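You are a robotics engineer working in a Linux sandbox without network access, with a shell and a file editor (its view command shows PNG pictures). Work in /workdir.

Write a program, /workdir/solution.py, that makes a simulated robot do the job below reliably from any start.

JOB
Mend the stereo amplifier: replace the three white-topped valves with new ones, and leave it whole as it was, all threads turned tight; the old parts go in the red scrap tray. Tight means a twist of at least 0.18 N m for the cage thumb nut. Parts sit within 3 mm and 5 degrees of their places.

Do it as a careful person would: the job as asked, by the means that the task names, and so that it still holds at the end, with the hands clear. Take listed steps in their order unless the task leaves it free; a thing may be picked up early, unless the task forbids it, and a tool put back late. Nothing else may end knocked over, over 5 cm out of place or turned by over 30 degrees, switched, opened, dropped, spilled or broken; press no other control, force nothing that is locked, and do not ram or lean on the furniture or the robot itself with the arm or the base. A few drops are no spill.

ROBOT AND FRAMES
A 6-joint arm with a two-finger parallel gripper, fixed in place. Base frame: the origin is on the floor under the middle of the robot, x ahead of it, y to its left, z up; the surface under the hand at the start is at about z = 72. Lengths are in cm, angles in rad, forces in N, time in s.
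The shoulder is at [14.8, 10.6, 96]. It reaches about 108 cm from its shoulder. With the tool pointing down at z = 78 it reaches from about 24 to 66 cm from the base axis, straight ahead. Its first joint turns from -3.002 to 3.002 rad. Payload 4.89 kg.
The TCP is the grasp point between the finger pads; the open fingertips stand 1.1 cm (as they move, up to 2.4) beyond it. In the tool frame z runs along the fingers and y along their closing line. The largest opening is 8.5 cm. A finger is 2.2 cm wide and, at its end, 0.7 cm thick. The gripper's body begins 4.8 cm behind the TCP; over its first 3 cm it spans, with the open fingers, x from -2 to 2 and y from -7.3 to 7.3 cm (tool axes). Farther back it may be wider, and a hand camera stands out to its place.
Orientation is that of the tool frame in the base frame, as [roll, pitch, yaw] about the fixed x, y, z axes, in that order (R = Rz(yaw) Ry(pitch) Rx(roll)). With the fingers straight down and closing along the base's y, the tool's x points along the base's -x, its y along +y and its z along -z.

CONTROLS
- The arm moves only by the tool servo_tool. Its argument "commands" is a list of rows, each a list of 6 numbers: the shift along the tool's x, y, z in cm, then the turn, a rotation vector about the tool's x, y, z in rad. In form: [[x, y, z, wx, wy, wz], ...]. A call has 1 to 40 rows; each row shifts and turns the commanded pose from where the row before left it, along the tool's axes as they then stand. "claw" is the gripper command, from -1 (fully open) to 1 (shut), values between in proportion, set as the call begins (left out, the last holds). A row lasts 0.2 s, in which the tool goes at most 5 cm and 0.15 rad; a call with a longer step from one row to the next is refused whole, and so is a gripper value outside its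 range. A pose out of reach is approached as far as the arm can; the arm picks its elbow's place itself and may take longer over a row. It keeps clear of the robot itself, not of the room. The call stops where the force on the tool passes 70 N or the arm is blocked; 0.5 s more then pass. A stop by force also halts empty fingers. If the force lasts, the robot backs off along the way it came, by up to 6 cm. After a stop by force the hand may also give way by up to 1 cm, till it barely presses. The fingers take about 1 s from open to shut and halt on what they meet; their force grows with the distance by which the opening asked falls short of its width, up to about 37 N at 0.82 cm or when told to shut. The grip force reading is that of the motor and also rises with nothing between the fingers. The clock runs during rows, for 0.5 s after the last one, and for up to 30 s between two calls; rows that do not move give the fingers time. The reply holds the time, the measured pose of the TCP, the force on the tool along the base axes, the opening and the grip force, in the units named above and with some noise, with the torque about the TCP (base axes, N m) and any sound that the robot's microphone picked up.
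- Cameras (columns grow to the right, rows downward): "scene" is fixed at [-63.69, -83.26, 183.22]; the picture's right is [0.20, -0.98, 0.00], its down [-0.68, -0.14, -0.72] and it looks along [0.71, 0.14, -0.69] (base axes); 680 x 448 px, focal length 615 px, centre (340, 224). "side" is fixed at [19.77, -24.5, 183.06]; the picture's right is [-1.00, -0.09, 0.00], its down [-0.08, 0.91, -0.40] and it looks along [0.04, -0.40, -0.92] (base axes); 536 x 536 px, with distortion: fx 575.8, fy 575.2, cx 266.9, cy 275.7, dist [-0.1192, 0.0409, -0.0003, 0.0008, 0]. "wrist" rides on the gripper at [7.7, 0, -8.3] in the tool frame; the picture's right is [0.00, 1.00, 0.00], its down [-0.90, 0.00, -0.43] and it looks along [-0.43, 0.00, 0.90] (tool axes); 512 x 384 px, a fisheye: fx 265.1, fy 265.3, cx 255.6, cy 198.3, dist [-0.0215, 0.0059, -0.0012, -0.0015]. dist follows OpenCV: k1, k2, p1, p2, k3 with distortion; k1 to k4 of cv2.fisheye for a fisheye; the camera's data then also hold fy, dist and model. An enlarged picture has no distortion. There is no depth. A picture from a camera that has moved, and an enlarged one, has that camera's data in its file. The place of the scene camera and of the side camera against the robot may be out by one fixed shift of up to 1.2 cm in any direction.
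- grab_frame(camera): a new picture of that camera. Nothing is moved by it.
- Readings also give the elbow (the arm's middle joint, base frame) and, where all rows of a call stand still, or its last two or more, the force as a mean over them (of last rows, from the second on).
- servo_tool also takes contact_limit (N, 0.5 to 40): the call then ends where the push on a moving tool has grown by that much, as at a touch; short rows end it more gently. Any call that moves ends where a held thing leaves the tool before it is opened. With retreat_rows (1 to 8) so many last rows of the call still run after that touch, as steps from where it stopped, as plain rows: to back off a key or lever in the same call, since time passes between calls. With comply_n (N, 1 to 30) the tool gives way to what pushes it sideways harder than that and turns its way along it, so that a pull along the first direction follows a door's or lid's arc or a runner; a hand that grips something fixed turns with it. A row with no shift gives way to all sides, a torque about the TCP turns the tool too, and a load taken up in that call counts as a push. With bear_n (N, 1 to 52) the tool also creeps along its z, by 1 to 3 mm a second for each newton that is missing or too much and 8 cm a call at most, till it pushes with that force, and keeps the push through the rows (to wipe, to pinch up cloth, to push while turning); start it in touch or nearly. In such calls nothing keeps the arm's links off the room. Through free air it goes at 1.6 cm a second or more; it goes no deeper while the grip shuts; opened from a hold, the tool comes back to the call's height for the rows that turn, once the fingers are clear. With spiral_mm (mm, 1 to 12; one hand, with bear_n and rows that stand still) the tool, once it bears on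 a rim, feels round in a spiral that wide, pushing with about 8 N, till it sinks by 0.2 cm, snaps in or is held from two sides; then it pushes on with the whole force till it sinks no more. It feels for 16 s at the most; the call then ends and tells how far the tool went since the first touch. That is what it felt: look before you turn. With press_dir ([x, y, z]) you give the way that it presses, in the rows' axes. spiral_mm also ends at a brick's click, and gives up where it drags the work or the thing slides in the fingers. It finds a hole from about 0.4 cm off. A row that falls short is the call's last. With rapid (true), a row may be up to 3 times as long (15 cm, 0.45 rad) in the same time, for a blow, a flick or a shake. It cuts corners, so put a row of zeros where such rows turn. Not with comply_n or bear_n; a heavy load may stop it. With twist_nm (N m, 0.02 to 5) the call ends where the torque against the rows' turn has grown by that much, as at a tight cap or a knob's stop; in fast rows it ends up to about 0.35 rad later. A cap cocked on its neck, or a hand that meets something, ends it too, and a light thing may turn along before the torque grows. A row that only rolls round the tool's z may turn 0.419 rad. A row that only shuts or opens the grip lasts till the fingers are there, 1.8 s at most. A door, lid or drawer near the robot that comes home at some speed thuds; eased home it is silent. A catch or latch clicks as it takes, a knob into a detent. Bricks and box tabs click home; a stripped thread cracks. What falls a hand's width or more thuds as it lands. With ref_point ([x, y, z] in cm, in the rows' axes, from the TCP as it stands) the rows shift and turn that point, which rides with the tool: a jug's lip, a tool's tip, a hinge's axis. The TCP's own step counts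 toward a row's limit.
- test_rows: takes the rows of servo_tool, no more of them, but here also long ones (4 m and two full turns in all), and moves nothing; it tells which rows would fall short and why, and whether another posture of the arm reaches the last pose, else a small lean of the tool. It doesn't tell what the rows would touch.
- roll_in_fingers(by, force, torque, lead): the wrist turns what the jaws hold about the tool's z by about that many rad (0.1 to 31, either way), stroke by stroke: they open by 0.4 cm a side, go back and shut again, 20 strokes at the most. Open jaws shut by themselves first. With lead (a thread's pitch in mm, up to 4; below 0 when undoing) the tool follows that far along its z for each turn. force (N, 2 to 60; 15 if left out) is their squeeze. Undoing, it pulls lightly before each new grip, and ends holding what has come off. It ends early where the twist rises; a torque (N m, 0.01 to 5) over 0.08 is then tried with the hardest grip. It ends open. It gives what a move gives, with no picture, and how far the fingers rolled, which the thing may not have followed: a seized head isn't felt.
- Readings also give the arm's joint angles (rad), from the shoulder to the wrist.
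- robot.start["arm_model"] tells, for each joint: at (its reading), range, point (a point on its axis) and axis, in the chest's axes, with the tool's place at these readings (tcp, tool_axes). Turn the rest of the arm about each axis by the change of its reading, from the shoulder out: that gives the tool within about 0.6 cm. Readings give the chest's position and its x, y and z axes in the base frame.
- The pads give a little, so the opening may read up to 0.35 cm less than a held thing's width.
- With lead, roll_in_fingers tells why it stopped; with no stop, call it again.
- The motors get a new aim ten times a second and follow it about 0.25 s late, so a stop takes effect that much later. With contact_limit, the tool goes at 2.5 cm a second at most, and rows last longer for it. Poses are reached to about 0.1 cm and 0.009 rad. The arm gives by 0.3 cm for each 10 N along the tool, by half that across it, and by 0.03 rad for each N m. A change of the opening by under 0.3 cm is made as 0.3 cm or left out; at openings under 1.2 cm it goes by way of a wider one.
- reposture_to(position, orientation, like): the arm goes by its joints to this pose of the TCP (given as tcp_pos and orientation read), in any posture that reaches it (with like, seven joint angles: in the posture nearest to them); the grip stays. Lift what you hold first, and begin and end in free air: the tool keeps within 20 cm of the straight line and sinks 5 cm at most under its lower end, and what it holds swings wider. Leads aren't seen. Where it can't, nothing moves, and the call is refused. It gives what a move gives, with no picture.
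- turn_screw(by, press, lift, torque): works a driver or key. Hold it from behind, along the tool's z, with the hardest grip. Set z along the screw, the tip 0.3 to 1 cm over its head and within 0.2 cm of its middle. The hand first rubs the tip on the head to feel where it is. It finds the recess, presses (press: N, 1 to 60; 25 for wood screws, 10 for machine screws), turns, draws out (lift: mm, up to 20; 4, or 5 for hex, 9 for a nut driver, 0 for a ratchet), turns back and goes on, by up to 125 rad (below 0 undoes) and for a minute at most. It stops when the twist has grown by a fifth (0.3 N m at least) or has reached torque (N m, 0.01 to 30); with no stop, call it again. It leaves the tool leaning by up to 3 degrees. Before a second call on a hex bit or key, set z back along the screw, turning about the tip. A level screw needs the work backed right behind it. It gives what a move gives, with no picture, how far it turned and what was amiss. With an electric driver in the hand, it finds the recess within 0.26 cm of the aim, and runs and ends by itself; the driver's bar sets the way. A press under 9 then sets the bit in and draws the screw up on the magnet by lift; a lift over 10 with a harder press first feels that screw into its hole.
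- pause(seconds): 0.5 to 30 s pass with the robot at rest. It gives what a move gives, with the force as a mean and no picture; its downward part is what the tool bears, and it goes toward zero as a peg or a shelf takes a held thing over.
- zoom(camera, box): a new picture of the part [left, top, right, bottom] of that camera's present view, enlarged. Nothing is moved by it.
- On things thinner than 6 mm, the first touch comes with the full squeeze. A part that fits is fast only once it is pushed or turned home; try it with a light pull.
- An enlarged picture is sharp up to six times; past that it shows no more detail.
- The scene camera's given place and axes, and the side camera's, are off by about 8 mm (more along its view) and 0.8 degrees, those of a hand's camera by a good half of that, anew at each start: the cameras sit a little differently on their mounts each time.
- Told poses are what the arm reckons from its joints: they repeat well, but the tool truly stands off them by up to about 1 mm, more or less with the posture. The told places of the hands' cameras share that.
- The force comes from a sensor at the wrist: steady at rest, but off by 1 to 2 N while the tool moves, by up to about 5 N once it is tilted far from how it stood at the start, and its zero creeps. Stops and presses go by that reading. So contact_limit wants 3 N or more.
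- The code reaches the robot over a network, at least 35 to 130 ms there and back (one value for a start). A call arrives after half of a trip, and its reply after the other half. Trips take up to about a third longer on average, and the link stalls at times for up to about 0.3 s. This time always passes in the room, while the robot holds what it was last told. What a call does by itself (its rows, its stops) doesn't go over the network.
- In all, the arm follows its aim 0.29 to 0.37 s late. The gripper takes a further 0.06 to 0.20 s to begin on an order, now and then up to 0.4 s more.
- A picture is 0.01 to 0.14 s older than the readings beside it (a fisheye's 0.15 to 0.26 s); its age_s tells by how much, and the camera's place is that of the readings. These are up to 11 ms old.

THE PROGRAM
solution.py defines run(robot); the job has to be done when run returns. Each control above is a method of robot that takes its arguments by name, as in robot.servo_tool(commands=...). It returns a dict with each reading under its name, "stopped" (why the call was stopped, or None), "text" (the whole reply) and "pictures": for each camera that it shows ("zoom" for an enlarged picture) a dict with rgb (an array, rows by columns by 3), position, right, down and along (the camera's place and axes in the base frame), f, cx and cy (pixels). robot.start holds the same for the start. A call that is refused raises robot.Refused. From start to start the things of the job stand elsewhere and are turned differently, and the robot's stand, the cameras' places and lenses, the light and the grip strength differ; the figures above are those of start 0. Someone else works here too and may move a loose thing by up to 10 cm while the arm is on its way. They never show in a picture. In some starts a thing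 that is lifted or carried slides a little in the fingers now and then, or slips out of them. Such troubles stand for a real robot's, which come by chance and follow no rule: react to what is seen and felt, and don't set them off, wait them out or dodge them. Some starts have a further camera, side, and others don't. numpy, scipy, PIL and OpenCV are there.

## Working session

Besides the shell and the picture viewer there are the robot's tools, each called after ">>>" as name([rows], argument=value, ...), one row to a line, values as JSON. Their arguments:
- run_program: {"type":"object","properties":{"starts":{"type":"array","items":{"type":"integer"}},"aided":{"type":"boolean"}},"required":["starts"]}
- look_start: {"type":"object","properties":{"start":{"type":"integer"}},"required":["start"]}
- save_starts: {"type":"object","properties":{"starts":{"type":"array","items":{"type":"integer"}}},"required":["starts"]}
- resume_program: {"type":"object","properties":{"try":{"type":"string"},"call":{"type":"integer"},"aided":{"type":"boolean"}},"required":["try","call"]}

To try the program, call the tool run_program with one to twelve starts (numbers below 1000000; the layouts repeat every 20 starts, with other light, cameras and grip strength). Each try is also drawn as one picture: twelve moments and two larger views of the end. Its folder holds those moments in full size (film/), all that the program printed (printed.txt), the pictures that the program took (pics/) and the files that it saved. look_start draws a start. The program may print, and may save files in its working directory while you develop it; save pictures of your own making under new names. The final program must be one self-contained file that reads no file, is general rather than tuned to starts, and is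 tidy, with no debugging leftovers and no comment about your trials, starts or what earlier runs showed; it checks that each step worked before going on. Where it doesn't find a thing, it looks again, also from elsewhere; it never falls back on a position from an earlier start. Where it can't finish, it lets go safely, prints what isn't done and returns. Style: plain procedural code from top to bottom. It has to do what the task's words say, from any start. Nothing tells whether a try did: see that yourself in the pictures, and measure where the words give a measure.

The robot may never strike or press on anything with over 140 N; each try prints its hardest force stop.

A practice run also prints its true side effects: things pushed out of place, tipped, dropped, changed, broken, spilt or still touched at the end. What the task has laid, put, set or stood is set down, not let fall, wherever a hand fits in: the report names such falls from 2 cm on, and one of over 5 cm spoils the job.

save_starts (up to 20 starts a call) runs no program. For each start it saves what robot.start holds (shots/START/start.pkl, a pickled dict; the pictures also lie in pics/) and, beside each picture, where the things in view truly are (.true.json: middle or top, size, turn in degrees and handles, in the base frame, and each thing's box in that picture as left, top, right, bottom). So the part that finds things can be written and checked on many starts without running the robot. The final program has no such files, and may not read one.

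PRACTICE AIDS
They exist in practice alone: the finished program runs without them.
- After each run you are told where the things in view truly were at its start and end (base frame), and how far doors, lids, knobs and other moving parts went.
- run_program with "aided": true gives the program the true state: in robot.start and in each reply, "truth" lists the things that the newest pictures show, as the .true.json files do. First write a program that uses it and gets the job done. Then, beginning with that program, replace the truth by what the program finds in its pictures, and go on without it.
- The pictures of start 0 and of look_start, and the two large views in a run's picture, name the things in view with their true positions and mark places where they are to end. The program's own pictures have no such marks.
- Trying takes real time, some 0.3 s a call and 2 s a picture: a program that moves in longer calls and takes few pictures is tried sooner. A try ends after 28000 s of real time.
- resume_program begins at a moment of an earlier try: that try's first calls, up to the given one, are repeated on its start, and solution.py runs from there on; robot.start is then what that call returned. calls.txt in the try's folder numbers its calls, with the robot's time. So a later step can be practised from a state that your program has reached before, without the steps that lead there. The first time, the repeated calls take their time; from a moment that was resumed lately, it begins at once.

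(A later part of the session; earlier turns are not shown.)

```bash
cd /workdir; cat src/d_job.py
```

```text
# ---------------------------------------------------------------- finding the work

def across(pose):
    """Downward tool axes that close along a thing's x, with the camera at its front."""
    return downward(pose[3] - np.pi / 2)


def along(pose):
    """Downward tool axes that close along a thing's y."""
    return downward(pose[3] + np.pi)


def amplifier_in(view):
    ahead = view['axes'][:, 2]
    return find_shape(view, CLOSED_AMPLIFIER, view['eye'] + ahead * (BENCH_Z - view['eye'][2]) / ahead[2], 50)[1]


def amplifier_guesses(arm):
    """Likely poses of the amplifier: from the first pictures, then from a sweep to both sides."""
    pictures, first = arm['robot'].start['pictures'], bearing(arm, arm['place'])
    for camera in ('scene', 'side', 'wrist'):
        if camera in pictures:
            yield amplifier_in(view_of(pictures[camera]))
    for swing in (0, 0.6, 1.2, -0.6, -1.2):
        if swing_over(arm, at_height(arm['pivot'] + turned(first + swing) @ [60, 0, 0], BENCH_Z + SURVEY)):
            yield amplifier_in(look(arm))


def measure_amplifier(arm, amp):
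    """Sights both nuts from several sides, which also shows how the wrist camera sits, and feels the height."""
    travel(arm, at(amp, 0, 2, SURVEY), across(amp))
    nuts = np.array([at(amp, x, 0, NUT_SEAT) for x in STUD_X])
    views = [(look_closely(arm, nut, 4.5), index) for index, nut in enumerate(nuts)]
    scores, nuts = zip(*[find_rings(view, NUT_RINGS, nuts[index], 2.5, (-2, -1, 0, 1, 2)) for view, index in views])
    say('far nuts', np.round(scores, 2))  #D
    eye = views[0][0]['eye']
    rays = (nuts - eye) / (eye - nuts)[:, 2:]
    nuts = eye + rays * np.ptp(STUD_X) / np.linalg.norm(rays[1] - rays[0])
    if min(scores) < 0.35 or abs(nuts[0, 2] - amp[2] - NUT_SEAT) > 4:
        return None
    for index, turns in enumerate(((0, 2, -1.7), (-1.7, 2, 0))):
        for turn in turns:
            axes, nut = turned(turn) @ across(amp), nuts[index]
            travel(arm, nut + 5.7 * UP if turn else camera_over(arm, nut, nut[2] + 7.7, axes), axes)
            views.append((look_closely(arm, nut, 3.2), index))
    set_jaws(arm, 0)
    for reach, heights in ((1.5, np.arange(-1.2, 1.3, 0.4)), (0.3, (0,))):
        sightings = []
        for view, index in views:
            view = view_of(view, arm['mount'])
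            score, seen = find_rings(view, NUT_RINGS, nuts[index], reach, heights)
            say('cal', index, round(score, 2))  #D
            if score > 0.35:
                sightings.append((view, index, seen))
        if min(sum(index == i for _, index, _ in sightings) for i in (0, 1)) < 3:
            return None
        arm['mount'], nuts, miss = fit_mount(sightings, nuts)
    board = felt_height(arm, nuts[1], across(amp)) - STUD_TOP
    arm['mount'], nuts, miss = fit_mount(sightings, nuts, board + NUT_SEAT)
    span = nuts[1] - nuts[0]
    say('mount', arm['mount'].round(3), 'miss', miss.round(3), 'span', np.linalg.norm(span).round(3), 'board', board)  #D
    if np.median(miss) > 0.06 or abs(np.linalg.norm(span) - np.ptp(STUD_X)) > 0.3:
        return None
    return np.r_[nuts.mean(0)[:2], board, np.arctan2(span[1], span[0])]


def felt_height(arm, top, axes):
    """The height at which the shut fingers touch a thing whose top should be here."""
    travel(arm, top + (SHUT_TIPS + 3.3) * UP, axes)
    lower(arm, top[2] + SHUT_TIPS + 1.5)
    if not feel_down(arm, top[2] + SHUT_TIPS - 1.5):
        raise Mishap('a thing is not where it was seen')
    return arm['place'][2] - SHUT_TIPS


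def find_amplifier(arm):
    for guess in amplifier_guesses(arm):
        arm['mount'] = np.zeros(6)
        if swing_over(arm, guess[:3] + SURVEY * UP):
            score, rough = find_shape(look(arm), CLOSED_AMPLIFIER, guess[:3], 20)
            say('amp', round(score, 2), guess.round(2), rough.round(2))  #D
            amp = measure_amplifier(arm, rough) if score > 0.45 else None
            rise(arm, BENCH_Z + SURVEY)
            if amp is not None:
                return amp
    raise Mishap('the amplifier was not found')


def views_of_board(arm, amp):
    """Views from above the amplifier and from as far to each side as the arm gets."""
    views = []
    for choices in ((0,), (20, 10), (-20, -10)):
        for x in choices:
            if reachable(arm, [(at(amp, x, 2, SURVEY), across(amp))]):
                travel(arm, at(amp, x, 2, SURVEY), across(amp))
                views.append(look(arm))
                break
    return views


def beside_amplifier(views, amp, shape, name):
    """The pose of a symmetric thing on the board to either side of the amplifier, from the first view that shows it."""
    for view in views:
        for side in (at(amp, -28, 3, 0), at(amp, 28, 3, 0)):
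            score, pose = find_shape(view, shape, side, 13)
            say(name, round(score, 2), within(amp, pose[:3]).round(2))  #D
            if score > 0.5 and np.linalg.norm(pose[:3] - side) < 15:
                return np.r_[pose[:3], amp[3] + wrapped(2 * (pose[3] - amp[3])) / 2]
    raise Mishap(f'{name} was not found')


def bare_board(views, amp, grid):
    """Which points of the grid have the colour of the board in front of the amplifier."""
    bare = np.zeros(grid.shape[:2], bool)
    strip = np.array([[at(amp, x, -9, 0) for x in range(-14, 15)]])
    for view in views:
        image = tones(view['rgb'])
        change = cv2.GaussianBlur(sample(view, image, grid), (0, 0), 0.7) - np.median(sample(view, image, strip)[0], 0)
        bare |= (np.hypot(change[..., 1], change[..., 2]) < 0.16) & (change[..., 0] > -0.6)
    return cv2.morphologyEx(bare.astype(np.uint8), cv2.MORPH_CLOSE, np.ones((3, 3)))


def free_place(arm, amp, grid, bare, things, half, wanted, axes):
    """The pose nearest to wanted, in easy reach, where so large a footprint lies on bare board, clear of things."""
    size = tuple(2 * int(h / 0.5) + 1 for h in half[::-1])
    places = grid[cv2.erode(bare, np.ones(size)) > 0]
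    for pose, shape in things:
        corners = within(amp, np.array([at(pose, x, y, 0) for box in shape for x in box[:2] for y in box[2:4]]))
        local = within(amp, places)
        gap = np.abs(local - np.clip(local, corners.min(0), corners.max(0)))[:, :2]
        places = places[(gap > np.add(half, 1.5)).any(1)]
    while len(places):
        place = np.r_[places[np.linalg.norm(places - wanted, axis=1).argmin()], amp[3]]
        if reachable(arm, [(at(place, x, 0, z), axes) for x, z in ((0, CARRY_CAGE), (4, 5), (-4, 5))]):
            say('place', within(amp, place[:3]).round(1))  #D
            return place
        places = places[np.linalg.norm(places - place[:3], axis=1) > 4]
    raise Mishap('there is no room to put the parts down')


def survey_bench(arm, bench):
    """Finds the amplifier, the tray and the new valves, and picks places to put the cage and the nuts down."""
    amp = bench['amp'] = find_amplifier(arm)
    views = views_of_board(arm, amp)
    tray = beside_amplifier(views, amp, TRAY, 'the scrap tray')
    holder = beside_amplifier(views, amp, HOLDER, 'the holder with the new valves')
    grid = level_grid(amp[:3], 48, 0.5, turned(amp[3]))
    bare = bare_board(views, amp, grid)
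    cv2.imwrite('bare.png', bare[::-1] * 255)  #D
    things = [(amp, AMPLIFIER + CONTROLS), (tray, TRAY), (holder, HOLDER)]
    side = -np.sign(within(amp, tray[:3])[0])
    cage_park = free_place(arm, amp, grid, bare, things, (12.2, 4.5), at(amp, 29 * side, -5, 0), along(amp))
    things.append((cage_park, CAGE))
    nut_parks = []
    for x in STUD_X:
        nut_parks.append(free_place(arm, amp, grid, bare, things, (4.5, 2), at(amp, x / 2, -10, 0), across(amp)))
        things.append((nut_parks[-1], NUT))
    bench.update(tray=tray, holder=holder, spares=list(HOLDER_X), cage=amp + [0, 0, DECK, 0], cage_park=cage_park,
                 nuts=[at(amp, x, 0, NUT_SEAT - NUT_HEIGHT) for x in STUD_X], nut_parks=nut_parks)
    pickle.dump((arm['mount'], bench), open('bench.pkl', 'wb'))  #D


# ---------------------------------------------------------------- setting down

def set_down(arm, place, axes, z):
    """Carries the held part at the height z to a pose of the tool, lowers it till it stands and lets go."""
    arm['refuge'] = None
    travel(arm, place + 4 * UP, axes, z)
    check_hold(arm)
    lower(arm, place[2] + 2.2)
    if not feel_down(arm, place[2] - 1):
        raise Mishap('there is nothing to stand on')
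    set_jaws(arm, arm['held'] + 1.5)
    rise(arm, z)


def let_go(arm, bench):
    """Sets down whatever is still in the fingers at its refuge, and takes the hand clear."""
    if arm['held'] and arm['refuge']:
        set_down(arm, *arm['refuge'])
    set_jaws(arm, min(arm['reading']['width'] + 1.5, 8.5))
    board = bench['amp'][2] if 'amp' in bench else BENCH_Z
    rise(arm, board + DECK + CAGE_PLATE)
    rise(arm, board + CARRY_NUT, axes=levelled(arm['aim_axes']))
    if 'amp' in bench:
        go(arm, at(bench['amp'], 0, 0, CARRY_CAGE), levelled(arm['aim_axes']))


# ---------------------------------------------------------------- loose nuts

def obstacles(bench):
    return [(bench['amp'], CLOSED_AMPLIFIER + CONTROLS), (bench['tray'], TRAY), (bench['holder'], HOLDER)]


def can_lie_at(bench, top):
    """Whether a loose nut can have its top here: it rests on what stands below, or else on the bench."""
    amp, grounds = bench['amp'], []
    for pose, shape in obstacles(bench):
        x, y, _ = within(pose, top)
        grounds += [box[5] for box in shape if box[0] < x < box[1] and box[2] < y < box[3] and box[6]]
    height = top[2] - NUT_HEIGHT - amp[2]
    on_stud = min(np.linalg.norm(top - at(amp, x, 0, NUT_SEAT)) for x in STUD_X) < 1.5
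    return not on_stud and (abs(height - max(grounds)) < 0.6 if grounds else height < 0.6)


def nut_guesses(arm, bench, index):
    """Likely tops of a loose nut: where it was left, then all that is round and of its size on the bench."""
    amp, left = bench['amp'], bench['nuts'][index] + NUT_HEIGHT * UP
    nearest = np.clip(within(amp, left)[0], -24, 24)
    for x in (nearest, *sorted((-24, -16, -4, 4, 16, 24), key=lambda x: abs(x - nearest))):
        above = at(amp, x, 3, CARRY_CAGE)
        if reachable(arm, [(above, across(amp))]):
            travel(arm, above, across(amp))
            yield left
            tiles = level_grid(at(amp, x, 0, NUT_HEIGHT), 16, 8, turned(amp[3]))[1:].reshape(-1, 3)
            for tile in tiles[np.linalg.norm((tiles - left)[:, :2], axis=1).argsort()]:
                view = look_closely(arm, tile, 7.5)
                fits = [find_rings(view, NUT_RINGS, tile, 5.5, (ledge,)) for ledge in LEDGES]
                score, guess = max(fits, key=lambda fit: fit[0] * can_lie_at(bench, fit[1]))
                say('tile', within(amp, tile).round(), round(score, 2), within(amp, guess).round(1))  #D
                if score > 0.48 and can_lie_at(bench, guess):
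                    yield guess


def find_nut(arm, bench, index):
    """The point that a loose nut lies on, and whether it lies upside down."""
    nuts = bench['nuts']
    for guess in nut_guesses(arm, bench, index):
        view = look_closely(arm, guess, 3.5)
        score, top = find_rings(view, OVERTURNED_RINGS, guess, 1.5)
        overturned = find_rings(view, BOSS_RINGS, top, 0.1)[0] > 0.25
        say('overturned', overturned)  #D
        if not overturned or score < 0.6:
            score, top = find_rings(view, NUT_RINGS, guess, 1.5)
        say('nut', round(score, 2), within(bench['amp'], top).round(2))  #D
        if score > 0.58 and can_lie_at(bench, top):
            if np.linalg.norm(top - NUT_HEIGHT * UP - nuts[1 - index]) < 1.5:
                nuts[1 - index] = nuts[index]
            nuts[index] = top - NUT_HEIGHT * UP
            return nuts[index], overturned
    raise Mishap('a nut was not found')


def pinch_pose(point, yaw, lean):
    """The pose in which leaning fingers flank a nut that lies on this point, their tips just clear."""
    axes = leaning(yaw, lean)
    return point + (0.2 + 1.05 * np.cos(lean) + 1.1 * abs(np.sin(lean))) * UP - 1.25 * axes[:, 2], axes


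def room_at_nut(arm, bench, index, choices):
    """The first of these (yaw, lean, ...) with which the hand has room at a nut and the arm gets there."""
    amp, point = bench['amp'], bench['nuts'][index]
    things = obstacles(bench) + [(np.r_[bench['nuts'][1 - index], 0], NUT)]
    for yaw, *leans in choices:
        poses = [pinch_pose(point, yaw, lean) for lean in leans]
        above = [(at_height(poses[0][0], amp[2] + CARRY_NUT), axes) for axes in (downward(yaw), poses[0][1])]
        if min(clearance(*pose, things) for pose in poses) > 0.2 and reachable(arm, above + poses):
            say('room', round(wrapped(yaw - amp[3]), 2), np.round(leans, 2))  #D
            return yaw, leans[0]
    raise Mishap('there is no room for the hand at a nut')


def pinch_nut(arm, point, yaw, lean, z):
    """Comes down from the height z, looks once more from close by, and grips a loose nut."""
    place, axes = pinch_pose(point, yaw, lean)
    set_jaws(arm, NUT_WIDTH + 1.5)
    travel(arm, at_height(place, z), downward(yaw))
    go(arm, place + 13 * UP, axes)
    lower(arm, place[2] + 3.4)
    top = rings_seen(arm, BORE_RINGS, point + NUT_HEIGHT * UP, 1, 0.7)
    if top is None:
        raise Mishap('a nut has moved')
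    bring_over(arm, (point - place) @ axes, top)
    lower(arm, place[2])
    grip(arm, NUT_WIDTH)


def turn_nut_over(arm, bench, index):
    """Gives a nut two quarter turns about the closing line; in between it stands on its rim."""
    point, back, forth = bench['nuts'][index], np.radians(-35), np.radians(55)
    yaws = [bearing(arm, point) + turn for turn in sorted(np.arange(-8, 9) / 4, key=abs)]
    yaw, _ = room_at_nut(arm, bench, index, [(yaw, back, forth) for yaw in yaws])
    pinch_nut(arm, point, yaw, back, bench['amp'][2] + CARRY_NUT)
    for on_rim in (True, False):
        place, axes = pinch_pose(point, yaw, forth)
        rise(arm, arm['aim'][2] + 1.5)
        go(arm, place + 1.5 * UP, axes)
        feel_down(arm, place[2] - 0.5)
        set_jaws(arm, NUT_WIDTH + (0.5 if on_rim else 1.5))
        if on_rim:
            point = point + turned(yaw) @ [1.7, 0, 0]
            place, axes = pinch_pose(point, yaw, back)
            rise(arm, arm['aim'][2] + 0.7)
            go(arm, place + 0.7 * UP, axes)
            lower(arm, place[2])
            grip(arm, NUT_WIDTH)
    bench['nuts'][index] = point
    rise(arm, bench['amp'][2] + CARRY_NUT)


def take_nut(arm, bench, index):
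    """Picks a loose nut up; one that is cramped or upside down is first put right where there is room."""
    amp, z, room = bench['amp'], bench['amp'][2] + CARRY_NUT, bench['cage_park'][:3]
    choices = [(amp[3] - np.pi / 2 + turn, lean) for lean in np.radians([0, -15, 15, -25, 25, -35, 40])
               for turn in sorted(np.arange(-12, 13) / 4, key=abs)]
    for _ in range(4):
        point, overturned = find_nut(arm, bench, index)
< truncated lines 310-401 >

def screw_down(arm, seat):
    """Runs a started nut down stroke by stroke till it is seated, and tightens it."""
    left, seated = THREAD - 0.8, False
    for _ in range(16):
        set_jaws(arm, NUT_WIDTH + 1)
        roll(arm, -WRIST_END - wrist(arm))
        go(arm, seat + (NUT_GRIP + RISE * max(left, 0)) * UP, levelled(arm['aim_axes']))
        grip(arm, NUT_WIDTH)
        begin = wrist(arm)
        twist = tighten(arm) if seated else 0
        if twist > 1.25 * TIGHT:
            print(f'A thumb nut is tightened to {twist:.2f} N m.')
            return
        seated = roll(arm, WRIST_END - wrist(arm), RISE * np.clip(left, 0, STROKE), twist_nm=0.15)
        left -= wrist(arm) - begin
        seated = seated or left < -1
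        say('stroke', seated, round(left, 2), arm['reading']['torque'][2])  #D
    raise Mishap('a nut does not get tight')


def fit_nut(arm, bench, index):
    amp = bench['amp']
    seat, in_hand = at(amp, STUD_X[index], 0, NUT_SEAT), (NUT_GRIP + NUT_HEIGHT) * UP
    if not grip_nut_on_stud(arm, amp, seat, RISE * THREAD):
        take_nut(arm, bench, index)
        arm['refuge'] = nut_refuge(bench, index)
        top = rings_seen(arm, NUT_RINGS, arm['place'] - NUT_GRIP * UP, 0.6)
        if top is None or np.linalg.norm((top - arm['place'])[:2]) > 0.25:
            raise Mishap('a nut sits askew in the fingers')
        in_hand = (top - NUT_HEIGHT * UP - arm['place']) @ arm['axes'] * [1, 0, 1]
        say('nut in hand', in_hand.round(2))  #D
        travel(arm, at_height(seat, amp[2] + CARRY_NUT), across(amp))
        check_hold(arm)
        start_thread(arm, seat, in_hand, across(amp))
    elif not threaded(arm):
        start_thread(arm, seat, in_hand, across(amp))
    screw_down(arm, seat)
    bench['nuts'][index] = seat - NUT_HEIGHT * UP
    set_jaws(arm, NUT_WIDTH + 1.5)
    rise(arm, amp[2] + CARRY_NUT)


# ---------------------------------------------------------------- the cage

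def holes_of(cage):
    return [at(cage, x, 0, CAGE_PLATE) for x in STUD_X]


def cage_guesses(arm, bench):
    """Likely poses of the cage: where it was left, where its shape shows on the board, and on the amplifier."""
    amp, park = bench['amp'], bench['cage_park']
    yield bench['cage']
    for x, y, reach in ((0, 7, 13), (8, 12, 25), (-8, 2, 25)):
        if reachable(arm, [(at(park, x, y, SURVEY), across(amp))]):
            travel(arm, at(park, x, y, SURVEY), across(amp))
            score, cage = find_shape(look(arm), CAGE, park[:3], reach, park[3] + np.arange(-6, 6) * np.pi / 12)
            say('cage', round(score, 2), within(amp, cage[:3]).round(2), round(cage[3] - amp[3], 3))  #D
            if score > 0.45:
                yield cage
    yield amp + [0, 0, DECK, 0]


def find_cage(arm, bench):
    """The pose of the cage, measured by its two holes."""
    for cage in cage_guesses(arm, bench):
        holes = []
        for hole in holes_of(cage):
            travel(arm, camera_over(arm, hole, bench['amp'][2] + CARRY_NUT + 1, across(cage)), across(cage))
            holes.append(rings_seen(arm, HOLE_RINGS, hole, 1.6))
        if all(hole is not None for hole in holes):
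            span = holes[1] - holes[0]
            if abs(np.linalg.norm(span) - np.ptp(STUD_X)) < 0.4:
                return np.r_[np.mean(holes, 0)[:2], cage[2], np.arctan2(span[1], span[0])]
    raise Mishap('the cage was not found')


def take_cage(arm, bench):
    """Finds the cage and lifts it by its handle; gives the middle of its top plate in the tool frame."""
    amp, park, z = bench['amp'], bench['cage_park'], bench['amp'][2] + CARRY_CAGE
    cage = bench['cage'] = find_cage(arm, bench)
    handle = at(cage, 0, 0, CAGE_TOP + CAGE_GRIP)
    set_jaws(arm, HANDLE_WIDTH + 3)
    travel(arm, at_height(handle, z), along(cage))
    lower(arm, handle[2] + 4)
    if cage[2] < amp[2] + 1 and rings_seen(arm, HOLE_RINGS, holes_of(cage)[0], 0.5) is None:
        raise Mishap('the cage has moved')
    lower(arm, handle[2])
    grip(arm, HANDLE_WIDTH)
    plate = (at(cage, 0, 0, CAGE_PLATE) - arm['place']) @ arm['axes'] * [1, 0, 1]
    if rise(arm, z, step=0.5, contact_limit=10):
        go(arm, at_height(arm['aim'], handle[2]), step=0.5)
        raise Mishap('the cage is caught')
    check_hold(arm)
    bench['cage'], arm['refuge'] = park, (at(park, 0, 0, CAGE_TOP + CAGE_GRIP), along(amp), z)
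    return plate


def remove_cage(arm, bench):
    take_cage(arm, bench)
    set_down(arm, *arm['refuge'])


def held_by_studs(arm):
    """Whether the cage in the fingers, raised a little, is kept from moving sideways."""
    place = arm['aim'] + 0.3 * UP
    go(arm, place)
    held = go(arm, place + arm['axes'][:, 1], step=0.1, contact_limit=4)
    go(arm, place, step=0.3)
    feel_down(arm, place[2] - 1)
    say('held by studs', held)  #D
    return held


def fit_cage(arm, bench):
    amp, plate = bench['amp'], take_cage(arm, bench)
    top = at(amp, 0, 0, DECK + CAGE_TOP)
    home = top + CAGE_GRIP * UP
    go(arm, at_height(home, arm['aim'][2]), along(amp), step=2)
    check_hold(arm)
    lower(arm, home[2] + 3.8)
    bring_over(arm, plate, home)
    feel_down(arm, home[2] - 0.7)
    say('cage touch', round(arm['place'][2] - home[2], 2))  #D
    if arm['place'][2] > home[2] + 1 and not held_by_studs(arm):
        feel_in(arm, 10, 8)
        feel_down(arm, home[2] - 0.7)
        if not held_by_studs(arm):
            raise Mishap('the cage does not go over the studs')
    bench['cage'] = amp + [0, 0, DECK, 0]
    set_jaws(arm, HANDLE_WIDTH + 2.5)
    rise(arm, top[2] + SHUT_TIPS + 3.3)
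    set_jaws(arm, 0)
    if felt_height(arm, top, along(amp)) > top[2] + 0.3:
        raise Mishap('the cage does not sit on the deck')
    say('cage top', round(arm['place'][2] - SHUT_TIPS - top[2], 2))  #D
    rise(arm, amp[2] + CARRY_NUT + 2)


# ---------------------------------------------------------------- the old valves

def valve_top(amp, x):
    return at(amp, x, 0, VALVE_IN_SOCKET + VALVE_LENGTH)


def white_topped(arm, amp, x):
    """Whether the top of the valve in a socket is about as bright as the deck beside it."""
    top = valve_top(amp, x)
    travel(arm, camera_over(arm, top, amp[2] + CARRY_NUT + 2, along(amp)), along(amp))
    view = look_closely(arm, top, 3.5)
    brightness = tones(view['rgb'])[..., 0].copy()
    cap, deck = (np.median(sample(view, brightness, level_grid(centre, 0.5, 0.1)))
                 for centre in (top - 0.3 * UP, at(amp, x, -3.2, DECK)))
    say('white', x, round(cap - deck, 2))  #D
    return cap - deck > -0.2


def find_worn_valves(arm, bench):
    bench['worn'] = [x for x in SOCKET_X if white_topped(arm, bench['amp'], x)]
    if len(bench['worn']) != 3:
        raise Mishap('there are not three white-topped valves')


def lift_valve(arm, top, axes, z):
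    """Draws an upright valve up to the height z; gives its foot in the tool frame."""
    set_jaws(arm, VALVE_WIDTH + 1.8)
    travel(arm, top + 4 * UP, axes, z)
    bring_over(arm, 4 * UP, top)
    lower(arm, top[2] + VALVE_GRIP)
    grip(arm, VALVE_WIDTH)
    foot = (top - VALVE_LENGTH * UP - arm['place']) @ arm['axes'] * [1, 0, 1]
    rise(arm, top[2] + 1.5, step=0.2)
    rise(arm, z)
    check_hold(arm)
    return foot


def way_into_tray(arm, tray, lane, z):
    """Poses that bring the held valve into a lane of the tray, lying as flat as the arm can make it."""
    yaw = tray[3] + np.pi / 2
    for lean in np.radians([57, 50, 42, 34, 26, 15]):
        axes = leaning(yaw, lean)
        place = at(tray, lane, 4, TRAY_FLOOR + 0.8 * np.sin(lean)) - (VALVE_LENGTH + VALVE_GRIP) * axes[:, 2]
        for share in (1, 0.4):
            way = [(at_height(arm['aim'], z), downward(yaw)), (at_height(place, z), leaning(yaw, lean * share)),
                   (place + 5 * UP, axes), (place, axes)]
            if reachable(arm, way + [(place - 3 * axes[:, 2] + 2 * UP, axes)]):
                say('lean', np.degrees(lean), share)  #D
                return way
    raise Mishap('the scrap tray is out of reach')


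def tray_in_place(arm, tray):
    """Whether the view down into the tray shows red within its rim and none round it."""
    view = look(arm)
    red = (tones(view['rgb'])[..., 1] > 1).astype(np.float32)
    inside, outside = (sample(view, red, np.array([
        [at(tray, x, 5.9 + margin, TRAY_RIM) for x in range(-7, 8)] +
        [at(tray, side * (8.4 + margin), y / 2, TRAY_RIM) for side in (-1, 1) for y in range(-4, 8)]])).mean()
        for margin in (-1.4, 1.6))
    say('tray', round(inside, 2), round(outside, 2))  #D
    return inside - 3 * outside > 0.4


def lay_in_tray(arm, bench, lane):
    amp, z = bench['amp'], bench['amp'][2] + CARRY_VALVE
    for looks_left in (2, 1, 0):
        start, above, hover, lying = way_into_tray(arm, bench['tray'], lane, z)
        travel(arm, *start)
        go(arm, *above)
        go(arm, *hover, step=2)
        if not looks_left or tray_in_place(arm, bench['tray']):
            break
        go(arm, *above)
        go(arm, at(amp, within(amp, bench['tray'][:3])[0] / 2, 0, CARRY_VALVE), start[1])
        bench['tray'] = beside_amplifier([look(arm)], amp, TRAY, 'the scrap tray')
    check_hold(arm)
    arm['refuge'] = None
    feel_down(arm, lying[0][2] - 1)
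    say('lay touch', round(arm['place'][2] - lying[0][2], 2))  #D
    servo(arm, [STILL] * 3, claw=1 - 2 * (VALVE_WIDTH + 1.2) / 8.5)
    arm['held'] = None
    go(arm, arm['aim'] - 3 * arm['axes'][:, 2] + 2 * UP)
    go(arm, *above)
    go(arm, *start)


def valves_in_tray(arm, bench):
    """How many white tops a view from above shows in the tray."""
    amp, tray = bench['amp'], bench['tray']
    axes = downward(tray[3] + np.pi / 2)
    for share in (0.8, 0.6, 0.4):
        above = at(amp, within(amp, tray[:3])[0] * share, 0, CARRY_VALVE)
        if reachable(arm, [(above, axes)]):
            travel(arm, above, axes)
            break
    view = look_closely(arm, tray[:3], 11)
    colours = sample(view, view['rgb'], level_grid(at(tray, 0, 0, 2.5), 8, 0.2, turned(tray[3]))[13:-13])
    white = colours.min(-1) > np.median(colours[..., 0])
    say('white area', share, white.sum() * 0.2 ** 2)  #D
    return round(white.sum() * 0.2 ** 2 / WHITE_TOP)


def scrap_valve(arm, bench, index):
    amp, x, z = bench['amp'], bench['worn'][index], bench['amp'][2] + CARRY_VALVE
    if white_topped(arm, amp, x):
        lift_valve(arm, valve_top(amp, x), along(amp), z)
        arm['refuge'] = (valve_top(amp, x) + VALVE_GRIP * UP, along(amp), z)
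        lay_in_tray(arm, bench, TRAY_LANES[index])
    if valves_in_tray(arm, bench) <= index:
        raise Mishap('an old valve is missing from the tray')


# ---------------------------------------------------------------- the new valves

def find_new_valve(arm, bench, x):
    """The top of a new valve for this socket: one that stands loose in it, or else one in the holder."""
    amp, holder = bench['amp'], bench['holder']
    travel(arm, camera_over(arm, valve_top(amp, x), amp[2] + CARRY_NUT + 2, along(amp)), along(amp))
    if rings_seen(arm, SOCKET_RINGS, at(amp, x, 0, SOCKET_TOP), 0.5, 0.7) is None:
        top = rings_seen(arm, VALVE_RINGS, valve_top(amp, x) + 0.5 * UP, 1)
        if top is None:
            raise Mishap('a socket is not free')
        return top
    for spare in sorted(HOLDER_X[::-1], key=lambda spare: spare not in bench['spares']):
        top = at(holder, spare, 0, VALVE_IN_HOLDER + VALVE_LENGTH)
        travel(arm, camera_over(arm, top, amp[2] + CARRY_NUT - 2, along(holder)), along(holder), amp[2] + CARRY_NUT)
        top = rings_seen(arm, VALVE_RINGS, top, 1)
        if top is not None:
            bench['spares'] = [other for other in bench['spares'] if other != spare]
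            return top
    bench['holder'] = beside_amplifier(views_of_board(arm, amp), amp, HOLDER, 'the holder with the new valves')
    raise Mishap('a new valve was not found')


def push_home(arm, push):
    """Pushes the held valve down in small steps, up to this force. True if it snapped into its socket."""
    for _ in range(10):
        servo(arm, [[0, 0, 0.1, 0, 0, 0]] * 2 + [STILL] * 2)
        say('push', arm['reading']['force'][2], heard(arm, 'snap'))  #D
        if heard(arm, 'snap') or arm['reading']['force'][2] > push:
            break
    return heard(arm, 'snap')


def fit_valve(arm, bench, x):
    amp, z = bench['amp'], bench['amp'][2] + CARRY_VALVE
    top, home = find_new_valve(arm, bench, x), valve_top(amp, x) + VALVE_GRIP * UP
    axes = turned(VALVE_FLATS) @ along(amp)
    foot = lift_valve(arm, top, axes, z)
    arm['refuge'] = (top + VALVE_GRIP * UP, axes, z)
    travel(arm, home + 6 * UP, axes, z)
    check_hold(arm)
    lower(arm, home[2] + 3.5)
    for push, spiral in ((24, 0), (28, 0), (24, 4), (28, 8)):
        bring_over(arm, foot, home)
        feel_down(arm, home[2])
        say('valve touch', round(arm['place'][2] - home[2], 2), foot.round(2))  #D
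        if spiral:
            feel_in(arm, 26, spiral)
        if heard(arm, 'snap') or push_home(arm, push):
            break
        go(arm, arm['place'] + 1.2 * UP, axes, step=0.3)
    else:
        raise Mishap('a new valve does not go into its socket')
    set_jaws(arm, VALVE_WIDTH + 1.8)
    rise(arm, amp[2] + CARRY_NUT)


# ---------------------------------------------------------------- the job

def persist(arm, bench, step, *which):
    """Does a step; after a mishap it lets go, and starts the step afresh by looking."""
    for attempt in range(5):
        try:
            if attempt:
                let_go(arm, bench)
            say('STEP', step.__name__, which, arm['reading']['time'])  #D
            return step(arm, bench, *which)
        except Mishap as mishap:
            say('MISHAP', mishap, arm['reading']['stopped'])  #D
            print(f'Setback in {step.__name__}: {mishap}.')
            last = mishap
    raise last


def run(robot):
    arm, bench = arm_of(robot), {}
    to_do = ['opening the amplifier', 'scrapping the old valves', 'fitting the new valves', 'closing the amplifier']
    try:
        persist(arm, bench, survey_bench)
        for index in (0, 1):
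            persist(arm, bench, remove_nut, index)
        persist(arm, bench, remove_cage)
        to_do.pop(0)
        persist(arm, bench, find_worn_valves)
        for index in range(3):
            persist(arm, bench, scrap_valve, index)
        to_do.pop(0)
        for x in bench['worn'][::-1]:
            persist(arm, bench, fit_valve, x)
        to_do.pop(0)
        persist(arm, bench, fit_cage)
        for index in (0, 1):
            persist(arm, bench, fit_nut, index)
        rise(arm, bench['amp'][2] + CARRY_CAGE)
        print('The three valves are replaced and the amplifier is closed.')
    except (Mishap, robot.Refused) as mishap:
        print(f'Stopped because {mishap}. Not done: {", ".join(to_do)}.')
        try:
            let_go(arm, bench)
        except (Mishap, robot.Refused) as mishap:
            print(f'The hand could not be taken clear: {mishap}.')
```

```bash
cd /workdir; sed -n 305,405p src/d_job.py
```

```text
    amp, z, room = bench['amp'], bench['amp'][2] + CARRY_NUT, bench['cage_park'][:3]
    choices = [(amp[3] - np.pi / 2 + turn, lean) for lean in np.radians([0, -15, 15, -25, 25, -35, 40])
               for turn in sorted(np.arange(-12, 13) / 4, key=abs)]
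    for _ in range(4):
        point, overturned = find_nut(arm, bench, index)
        if overturned and np.linalg.norm(point - room) < 4:
            turn_nut_over(arm, bench, index)
        else:
            yaw, lean = room_at_nut(arm, bench, index, choices)
            pinch_nut(arm, point, yaw, lean, z)
            if not overturned and not lean:
                return
            bench['nuts'][index] = room
            set_down(arm, *pinch_pose(room, yaw, lean), z)
        go(arm, arm['aim'], levelled(arm['aim_axes']))
    raise Mishap('a nut cannot be put the right way up')


# ---------------------------------------------------------------- nuts on their studs

def grip_nut_on_stud(arm, amp, seat, height):
    """Looks for a nut that stands so high over its seat, and grips it. False if the stud is bare."""
    set_jaws(arm, NUT_WIDTH + 1.5)
    travel(arm, seat + 5 * UP, across(amp), amp[2] + CARRY_NUT)
    if rings_seen(arm, WHEEL_RINGS, seat + height * UP, 0.8) is None:
        return False
    roll(arm, WRIST_END - wrist(arm))
    lower(arm, seat[2] + NUT_GRIP + height)
    bring_over(arm, np.zeros(3), seat)
    grip(arm, NUT_WIDTH)
    return True


def threaded(arm):
    """Pulls lightly at the held nut; if the thread holds, comes back."""
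    place = arm['aim']
    holds = go(arm, place + 0.7 * UP, step=0.1, contact_limit=6)
    if holds:
        go(arm, place)
    return holds


def unscrew(arm, z):
    """Undoes the nut in the fingers stroke by stroke, and ends with it loose in them."""
    for stroke in range(1, 12):
        roll(arm, -STROKE, -RISE * STROKE)
        if stroke >= 6 and not threaded(arm) and not rise(arm, z + 4, step=0.4, contact_limit=8):
            return
        set_jaws(arm, NUT_WIDTH + 1)
        roll(arm, STROKE, arm['aim'][2] - z)
        grip(arm, NUT_WIDTH)
    raise Mishap('a nut does not come off')


def nut_refuge(bench, index):
    amp = bench['amp']
    return at(bench['nut_parks'][index], 0, 0, NUT_HEIGHT + NUT_GRIP), across(amp), amp[2] + CARRY_NUT


def remove_nut(arm, bench, index):
    amp = bench['amp']
    seat = at(amp, STUD_X[index], 0, NUT_SEAT)
    if grip_nut_on_stud(arm, amp, seat, 0):
        unscrew(arm, seat[2] + NUT_GRIP)
    else:
        take_nut(arm, bench, index)
    set_down(arm, *nut_refuge(bench, index))
    bench['nuts'][index] = bench['nut_parks'][index][:3]


def start_thread(arm, seat, in_hand, axes):
    """Sets the held nut on its stud and gives it a first turn, till a light pull shows that the thread has it."""
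    start = seat[2] + NUT_GRIP + RISE * THREAD
    for width in (4, 6, 8, 6):
        travel(arm, at_height(seat, start + 2.5), axes)
        bring_over(arm, in_hand, seat)
        feel_down(arm, start - 0.7)
        say('nut touch', round(arm['place'][2] - start, 2))  #D
        feel_in(arm, 10, width)
        roll(arm, 0.8, 0.1)
        if threaded(arm):
            return
    raise Mishap('a nut does not take to its thread')


def tighten(arm):
    """Turns on in small steps, well into the rise of the twist; gives the twist that the nut has borne."""
    rest, twists = np.clip(arm['reading']['torque'][2], -0.03, 0.03), []
    for step in range(28):
        servo(arm, [[0, 0, 0, 0, 0, 0.05], STILL, STILL])
        twists.append(arm['reading']['torque'][2] - rest)
        firm = np.flatnonzero(np.array(twists) > TIGHT)
        loose = step >= 7 and max(twists) < 0.08
        if loose or sum(twists[-3:]) > 3 * 2 * TIGHT or (len(firm) >= 3 and step >= firm[0] + 8):
            break
    say('tighten', rest, np.round(twists, 2).tolist())  #D
    return np.mean(sorted(twists)[-3:])


def screw_down(arm, seat):
    """Runs a started nut down stroke by stroke till it is seated, and tightens it."""
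```

```bash
cd /workdir; cat src/b_vision.py; cat dev/build.sh; cat dev/res.py; cat dev/e17.py
```

```text
# ---------------------------------------------------------------- pictures

def turned(yaw):
    return Rotation.from_euler('z', yaw).as_matrix()


def at(pose, x, y, z):
    """The point (x, y, z) of a thing, in the base frame."""
    return pose[:3] + turned(pose[3]) @ np.array([x, y, z], float)


def within(pose, points):
    """Base-frame points in a thing's own frame."""
    return (points - pose[:3]) @ turned(pose[3])


def view_of(picture, mount=np.zeros(6)):
    """A picture with its camera's place; mount corrects that by a turn and a shift in the camera's axes."""
    axes = np.array([picture['right'], picture['down'], picture['along']], float).T
    return dict(picture, eye=picture['position'] + axes @ mount[3:],
                axes=axes @ Rotation.from_rotvec(mount[:3]).as_matrix())


def pixels(view, points):
    x, y, z = np.moveaxis((points - view['eye']) @ view['axes'], -1, 0)
    k = view.get('dist')
    if view.get('model') == 'fisheye':
        radius = np.hypot(x, y) + 1e-9
        angle = np.arctan2(radius, z)
        scale = angle * np.polyval([*k[::-1], 1], angle ** 2) / radius
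    else:
        scale = 1 / np.maximum(z, 1e-3)
        if k is not None:
            square = np.minimum((x * x + y * y) * scale ** 2, 1)
            scale = scale * (1 + k[0] * square + k[1] * square ** 2)
    return view['f'] * x * scale + view['cx'], view.get('fy', view['f']) * y * scale + view['cy']


def sample(view, image, points, border=cv2.BORDER_REPLICATE):
    """The image's values at a two-dimensional array of points."""
    u, v = pixels(view, points)
    return cv2.remap(image, u.astype(np.float32), v.astype(np.float32), cv2.INTER_LINEAR, borderMode=border)


def level_grid(centre, half, step, axes=np.eye(3)):
    ticks = np.arange(-round(half / step), round(half / step) + 1) * step
    x, y = np.meshgrid(ticks, ticks)
    return centre + x[..., None] * axes[:, 0] + y[..., None] * axes[:, 1]


def softened(view, image, point, blur):
    """The image blurred by so many cm at that point."""
    return cv2.GaussianBlur(image, (0, 0), max(blur * view['f'] / np.linalg.norm(point - view['eye']), 0.5))


def tones(rgb):
    """Brightness and two hues, on scales where light and colour cast only add a constant."""
    r, g, b = np.moveaxis(np.log(np.asarray(rgb, np.float32) + 12), -1, 0)
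    return np.stack([(r + g + b) / 3, 1.5 * (r - g), 1.5 * (g - b)], -1)


# ---------------------------------------------------------------- finding shapes

def skin(shape, spacing):
    """Points on a shape and on the board round it, with their tones."""
    low, high = np.min([box[0:4:2] for box in shape], 0) - 3, np.max([box[1:4:2] for box in shape], 0) + 3
    points, colours = [], []
    for box in [(low[0], high[0], low[1], high[1], 0, 0, BEIGE)] + [box for box in shape if box[6]]:
        ends = np.reshape(box[:6], (3, 2))
        ticks = [np.linspace(a, b, 2 * int(np.ceil((b - a) / spacing)) + 1)[1::2] for a, b in ends]
        for axis, side in ((0, 0), (0, 1), (1, 0), (1, 1), (2, 1)):
            if axis == 2 or ends[2, 1] - ends[2, 0] > 1:
                face = [[ends[axis, side] + 0.02 * (side - 0.5)] if i == axis else ticks[i] for i in range(3)]
                points += np.stack(np.meshgrid(*face), -1).reshape(-1, 3).tolist()
                colours += [np.multiply(box[6], 1 if axis == 2 else 0.75)] * (len(points) - len(colours))
    return np.array(points), tones(colours)


def unhidden(shape, points, eye):
    """Which points are not covered by the shape itself, seen from eye."""
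    ends = np.array([box[:6] for box in shape], float).reshape(-1, 3, 2)
    cuts = (ends[None] - points[:, None, :, None]) / (eye - points + 1e-9)[:, None, :, None]
    enter, leave = cuts.min(3).max(2), cuts.max(3).min(2)
    return ~((enter < leave) & (leave > 0)).any(1)


def likeness(view, image, points, wanted, poses):
    """For each pose, the share of the shape's pattern that the picture shows there."""
    cos, sin = np.cos(poses[:, 3:]), np.sin(poses[:, 3:])
    x, y, z = points.T
    placed = np.stack([cos * x - sin * y + poses[:, :1], sin * x + cos * y + poses[:, 1:2], z + poses[:, 2:3]], -1)
    seen = sample(view, image, placed, cv2.BORDER_CONSTANT)
    seen = seen - seen.mean(1, keepdims=True)
    wanted = wanted - wanted.mean(0)
    power = (wanted ** 2).sum()
    return np.einsum('ijk,jk->i', seen, wanted) / np.sqrt(power * np.maximum((seen ** 2).sum((1, 2)), power / 4))


def refine_shape(view, image, shape, surface, pose):
    points, wanted = surface
    moves = np.stack(np.meshgrid([0, -1, 1], [0, -1, 1], [0], [0, -0.08, 0.08]), -1).reshape(-1, 4)
    for step in (1.5, 0.7, 0.3, 0.12):
        shown = unhidden(shape, points, within(pose, view['eye']))
        soft = softened(view, image, pose[:3], 0.15 + step / 2)
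        for _ in range(6):
            scores = likeness(view, soft, points[shown], wanted[shown], pose + step * moves)
            pose = pose + step * moves[scores.argmax()]
            if scores.argmax() == 0:
                break
    return scores.max(), pose


def find_shape(view, shape, centre, reach, yaws=np.arange(-np.pi, np.pi, np.pi / 12)):
    """Score and pose of the best match of a shape that stands within reach of centre."""
    image = tones(view['rgb'])
    soft = softened(view, image, centre, 1.2)
    places = level_grid(centre, reach, 2.5).reshape(-1, 3)
    places = places[np.linalg.norm(places - centre, axis=1) <= reach]
    points, wanted = skin(shape, 2.5)
    guesses = []
    for yaw in yaws:
        shown = unhidden(shape, points, within(np.r_[centre, yaw], view['eye']))
        poses = np.c_[places, np.full(len(places), yaw)]
        scores = likeness(view, soft, points[shown], wanted[shown], poses)
        guesses.append((scores.max(), poses[scores.argmax()]))
    guesses.sort(key=lambda guess: -guess[0])
    surface = skin(shape, 0.8)
    return max((refine_shape(view, image, shape, surface, pose) for _, pose in guesses[:6]), key=lambda fit: fit[0])


# ---------------------------------------------------------------- finding circles

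def ring_map(view, image, centre, reach, step, ring):
    """For each place round centre, the share of a circle's outline that shows as an edge."""
    radius, height = ring
    margin = int(radius / step) + 4
    grid = level_grid(centre + height * UP, (round(reach / step) + margin) * step, step)
    level = sample(view, image, grid)
    dx, dy = (cv2.Sobel(level, cv2.CV_32F, *order) / 8 for order in ((1, 0), (0, 1)))
    power = (dx * dx + dy * dy).sum(-1) + 0.02 ** 2
    x, y = np.meshgrid(*[np.arange(-margin, margin + 1)] * 2)
    band = np.exp(-0.5 * (np.hypot(x, y) - radius / step) ** 2)
    twice = 2 * np.arctan2(y, x)
    share = sum(cv2.filter2D(edge.sum(-1) / power, -1, band * wave / band.sum())
                for edge, wave in ((dx * dx - dy * dy, np.cos(twice)), (2 * dx * dy, np.sin(twice))))
    return share[margin:-margin, margin:-margin]


def ring_edge(view, image, centre, ring, span):
    """The points of the sharpest edge near a circle, relative to its centre in its plane."""
    radius, height = ring
    angles = np.linspace(0, 2 * np.pi, 72, endpoint=False)
    spokes = np.c_[np.cos(angles), np.sin(angles), np.zeros_like(angles)]
    radii = radius + np.linspace(-span, span, 25)
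    profile = sample(view, image, centre + height * UP + radii[:, None] * spokes[:, None])
    slope = np.linalg.norm(profile[:, 4:] - profile[:, :-4], axis=-1)
    peak = slope.argmax(1)
    good = (peak > 0) & (peak < slope.shape[1] - 1) & (slope.max(1) > 0.02)
    return (radii[2:-2][peak, None] * spokes)[good, :2]


def find_rings(view, rings, guess, reach, heights=(0,)):
    """Score and centre of the best set of level, coaxial circles near guess, trying these changes of height."""
    step = max(0.03, reach / 120, np.linalg.norm(guess - view['eye']) / view['f'])
    image = softened(view, np.log(view['rgb'].astype(np.float32) + 25), guess, 0.6 * step)
    score, centre = -1, guess
    for height in heights:
        ray = guess - view['eye']
        middle = guess + ray * height / ray[2]
        share = np.mean([ring_map(view, image, middle, reach, step, ring) for ring in rings], 0)
        if share.max() > score:
            score, centre = share.max(), level_grid(middle, reach, step).reshape(-1, 3)[share.argmax()]
    for span in (0.04 + 2 * step, 0.03 + step):
        edges = [ring_edge(view, image, centre, ring, span) for ring in rings]
        if sum(map(len, edges)) < 20:
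            return 0, centre
        fit = least_squares(lambda c: np.concatenate([np.linalg.norm(edge - c[:2], axis=1) - radius
                                                      for edge, radius in zip(edges, c[2:])]),
                            [0, 0, *[ring[0] for ring in rings]], loss='cauchy', f_scale=0.015)
        centre = centre + np.r_[fit.x[:2], 0]
        rings = [(radius, ring[1]) for radius, ring in zip(fit.x[2:], rings)]
    DBG['rings'] = [round(r[0], 3) for r in rings]  #D
    return score, centre


def fit_mount(sightings, points, height=None):
    """The wrist camera's mount and the points that agree best with its (picture, index, point seen) sightings."""
    rays = [(view['eye'], view['axes'], np.array([view['right'], view['down'], view['along']]).T, view['position'],
             index, seen) for view, index, seen in sightings]

    def errors(guess):
        turn, found = Rotation.from_rotvec(guess[:3]).as_matrix(), guess[6:].reshape(-1, 3)
        misses = []
        for eye, axes, told, position, index, seen in rays:
            ray = told @ turn @ axes.T @ (seen - eye)
            misses += list(np.cross(found[index] - position - told @ guess[3:6], ray / np.linalg.norm(ray)) / 0.015)
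        level = found[:, 2] - (found[:, 2].mean() if height is None else height)
        return np.r_[misses, guess[:3] / 0.012, guess[3:6] / 0.5, level / 0.04]

    scales = np.r_[[0.01] * 3, [0.3] * (3 + np.size(points))]
    fit = least_squares(errors, np.r_[np.zeros(6), np.ravel(points)], x_scale=scales)
    fit = least_squares(errors, fit.x, loss='soft_l1', f_scale=2.0, x_scale='jac')
    miss = np.linalg.norm(fit.fun[:3 * len(rays)].reshape(-1, 3), axis=1) * 0.015
    return fit.x[:6], fit.x[6:].reshape(-1, 3), miss
#!/bin/bash
# build.sh dev [extra files] | final
cd /workdir
if [ "$1" = final ]; then cat src/[a-z]_*.py | grep -v '#D$' > solution.py
else shift; cat src/[a-z]_*.py dev/say.py "$@" dev/proxy.py > solution.py; fi
python3 -m py_compile solution.py && python3 -m pyflakes solution.py 2>/dev/null; wc -l solution.py


def resumed(robot, mount, held=None):
    r = robot.grab_frame(camera='wrist')
    st = dict(robot.start); st['pictures'] = r['pictures']; st['arm_model'] = {'point': [[6, 0, 0]]}
    if st.get('tcp_pos') is None: st.update({k: v for k, v in robot.servo_tool(commands=[STILL]).items() if k != 'pictures'})
    robot.start = st
    arm = arm_of(robot); arm['mount'] = np.array(mount); arm['held'] = held
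    return arm
def last(arm): return ' | '.join(l[:130] for l in arm['reading']['text'].split('\n') if l and not l.startswith(('time','tcp_pos','orientation','force','torque','width','finger_force','joint angles','elbow','joints allow','chest','mean force')))


def run(robot):
    arm, bench = arm_of(robot), {}
    rng = np.random.default_rng(int(abs(sum(robot.start['pictures']['wrist']['position'])) * 1000) + 1)
    persist(arm, bench, survey_bench)
    amp = bench['amp']
    for index in (0, 1):
        seat = at(amp, STUD_X[index], 0, NUT_SEAT)
        grip_nut_on_stud(arm, amp, seat, 0)
        try:
            unscrew(arm, seat[2] + NUT_GRIP)
            go(arm, arm['aim'] + turned(rng.uniform(0, 6.28)) @ [rng.uniform(.2, .7), 0, 0])
        except Mishap:
            pass
        set_jaws(arm, 5)
        robot.pause(seconds=2)
        say('DROPPED', index)
        let_go(arm, bench)
        try:
            persist(arm, bench, remove_nut, index)
            print('recovered', index)
        except Mishap as m:
            print('FAILED', m)
            let_go(arm, bench)
```

View /workdir/runs/027_start211/film.png

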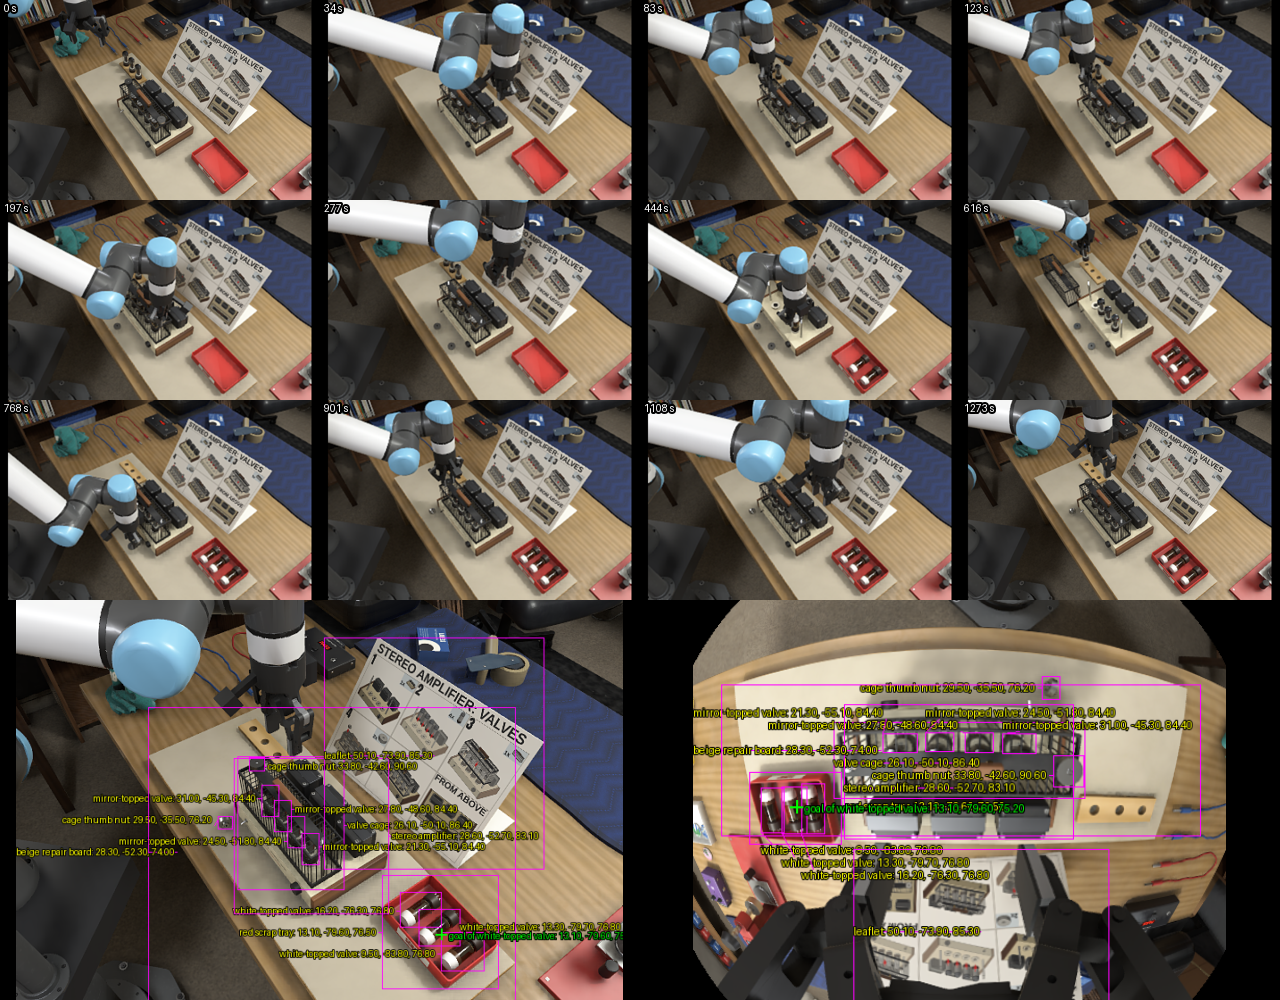

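```bash
cd /workdir; grep -n "" runs/027_start211/calls.txt | sed -n 1,5p; grep -c "" runs/027_start211/calls.txt; awk '{print}' runs/027_start211/calls.txt | awk -F'[ \t]+' '{print}' | cut -c1-140 | sed -n 700,800p; ls runs/027_start211/film
```

```text
1:1 1.4 s test_rows
2:2 2.7 s servo_tool
3:3 4.0 s servo_tool
4:4 5.4 s servo_tool
5:5 7.9 s servo_tool
1305
700 1011.3 s zoom
701 1011.7 s zoom
702 1012.1 s test_rows
703 1014.2 s servo_tool
704 1014.3 s zoom
705 1014.6 s zoom
706 1014.9 s zoom
707 1015.2 s zoom
708 1015.6 s zoom
709 1015.9 s zoom
710 1016.2 s zoom
711 1016.5 s zoom
712 1016.8 s zoom
713 1017.1 s zoom
714 1017.5 s zoom
715 1017.8 s zoom
716 1018.1 s zoom
717 1018.5 s zoom
718 1018.8 s zoom
719 1019.1 s zoom
720 1019.4 s zoom
721 1019.8 s zoom
722 1020.1 s zoom
723 1020.4 s zoom
724 1020.7 s zoom
725 1021.0 s test_rows
726 1022.7 s servo_tool
727 1022.9 s zoom
728 1023.0 s zoom
729 1023.4 s zoom
730 1023.7 s zoom
731 1024.0 s zoom
732 1024.3 s zoom
733 1024.6 s zoom
734 1024.9 s zoom
735 1025.2 s zoom
736 1025.5 s zoom
737 1025.8 s zoom
738 1026.1 s zoom
739 1026.5 s zoom
740 1026.8 s zoom
741 1027.1 s zoom
742 1027.4 s zoom
743 1027.7 s zoom
744 1028.0 s zoom
745 1028.3 s zoom
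746 1028.7 s zoom
747 1029.0 s zoom
748 1029.3 s test_rows
749 1032.4 s servo_tool
750 1032.5 s zoom
751 1032.7 s zoom
752 1033.0 s zoom
753 1033.2 s zoom
754 1033.5 s zoom
755 1033.8 s zoom
756 1034.1 s zoom
757 1034.4 s zoom
758 1034.7 s zoom
759 1035.0 s zoom
760 1035.3 s zoom
761 1035.6 s zoom
762 1035.9 s zoom
763 1036.2 s zoom
764 1036.6 s zoom
765 1036.8 s zoom
766 1037.2 s zoom
767 1037.5 s zoom
768 1037.8 s zoom
769 1038.2 s zoom
770 1038.6 s zoom
771 1038.9 s test_rows
772 1040.6 s servo_tool
773 1040.8 s zoom
774 1040.9 s zoom
775 1041.3 s zoom
776 1041.6 s zoom
777 1042.0 s zoom
778 1042.3 s zoom
779 1042.7 s zoom
780 1043.0 s zoom
781 1043.3 s zoom
782 1043.6 s zoom
783 1044.0 s zoom
784 1044.3 s zoom
785 1044.6 s zoom
786 1044.9 s zoom
787 1045.3 s zoom
788 1045.5 s zoom
789 1046.0 s zoom
790 1046.3 s zoom
791 1046.6 s zoom
792 1047.0 s zoom
793 1047.3 s zoom
794 1048.8 s servo_tool
795 1051.3 s servo_tool
796 1052.6 s servo_tool
797 1054.6 s servo_tool
798 1055.9 s servo_tool
799 1056.0 s zoom
800 1056.2 s test_rows
00_0s.png
01_34s.png
02_83s.png
03_123s.png
04_197s.png
05_277s.png
06_444s.png
07_616s.png
08_768s.png
09_901s.png
10_1108s.png
11_1273s.png
```

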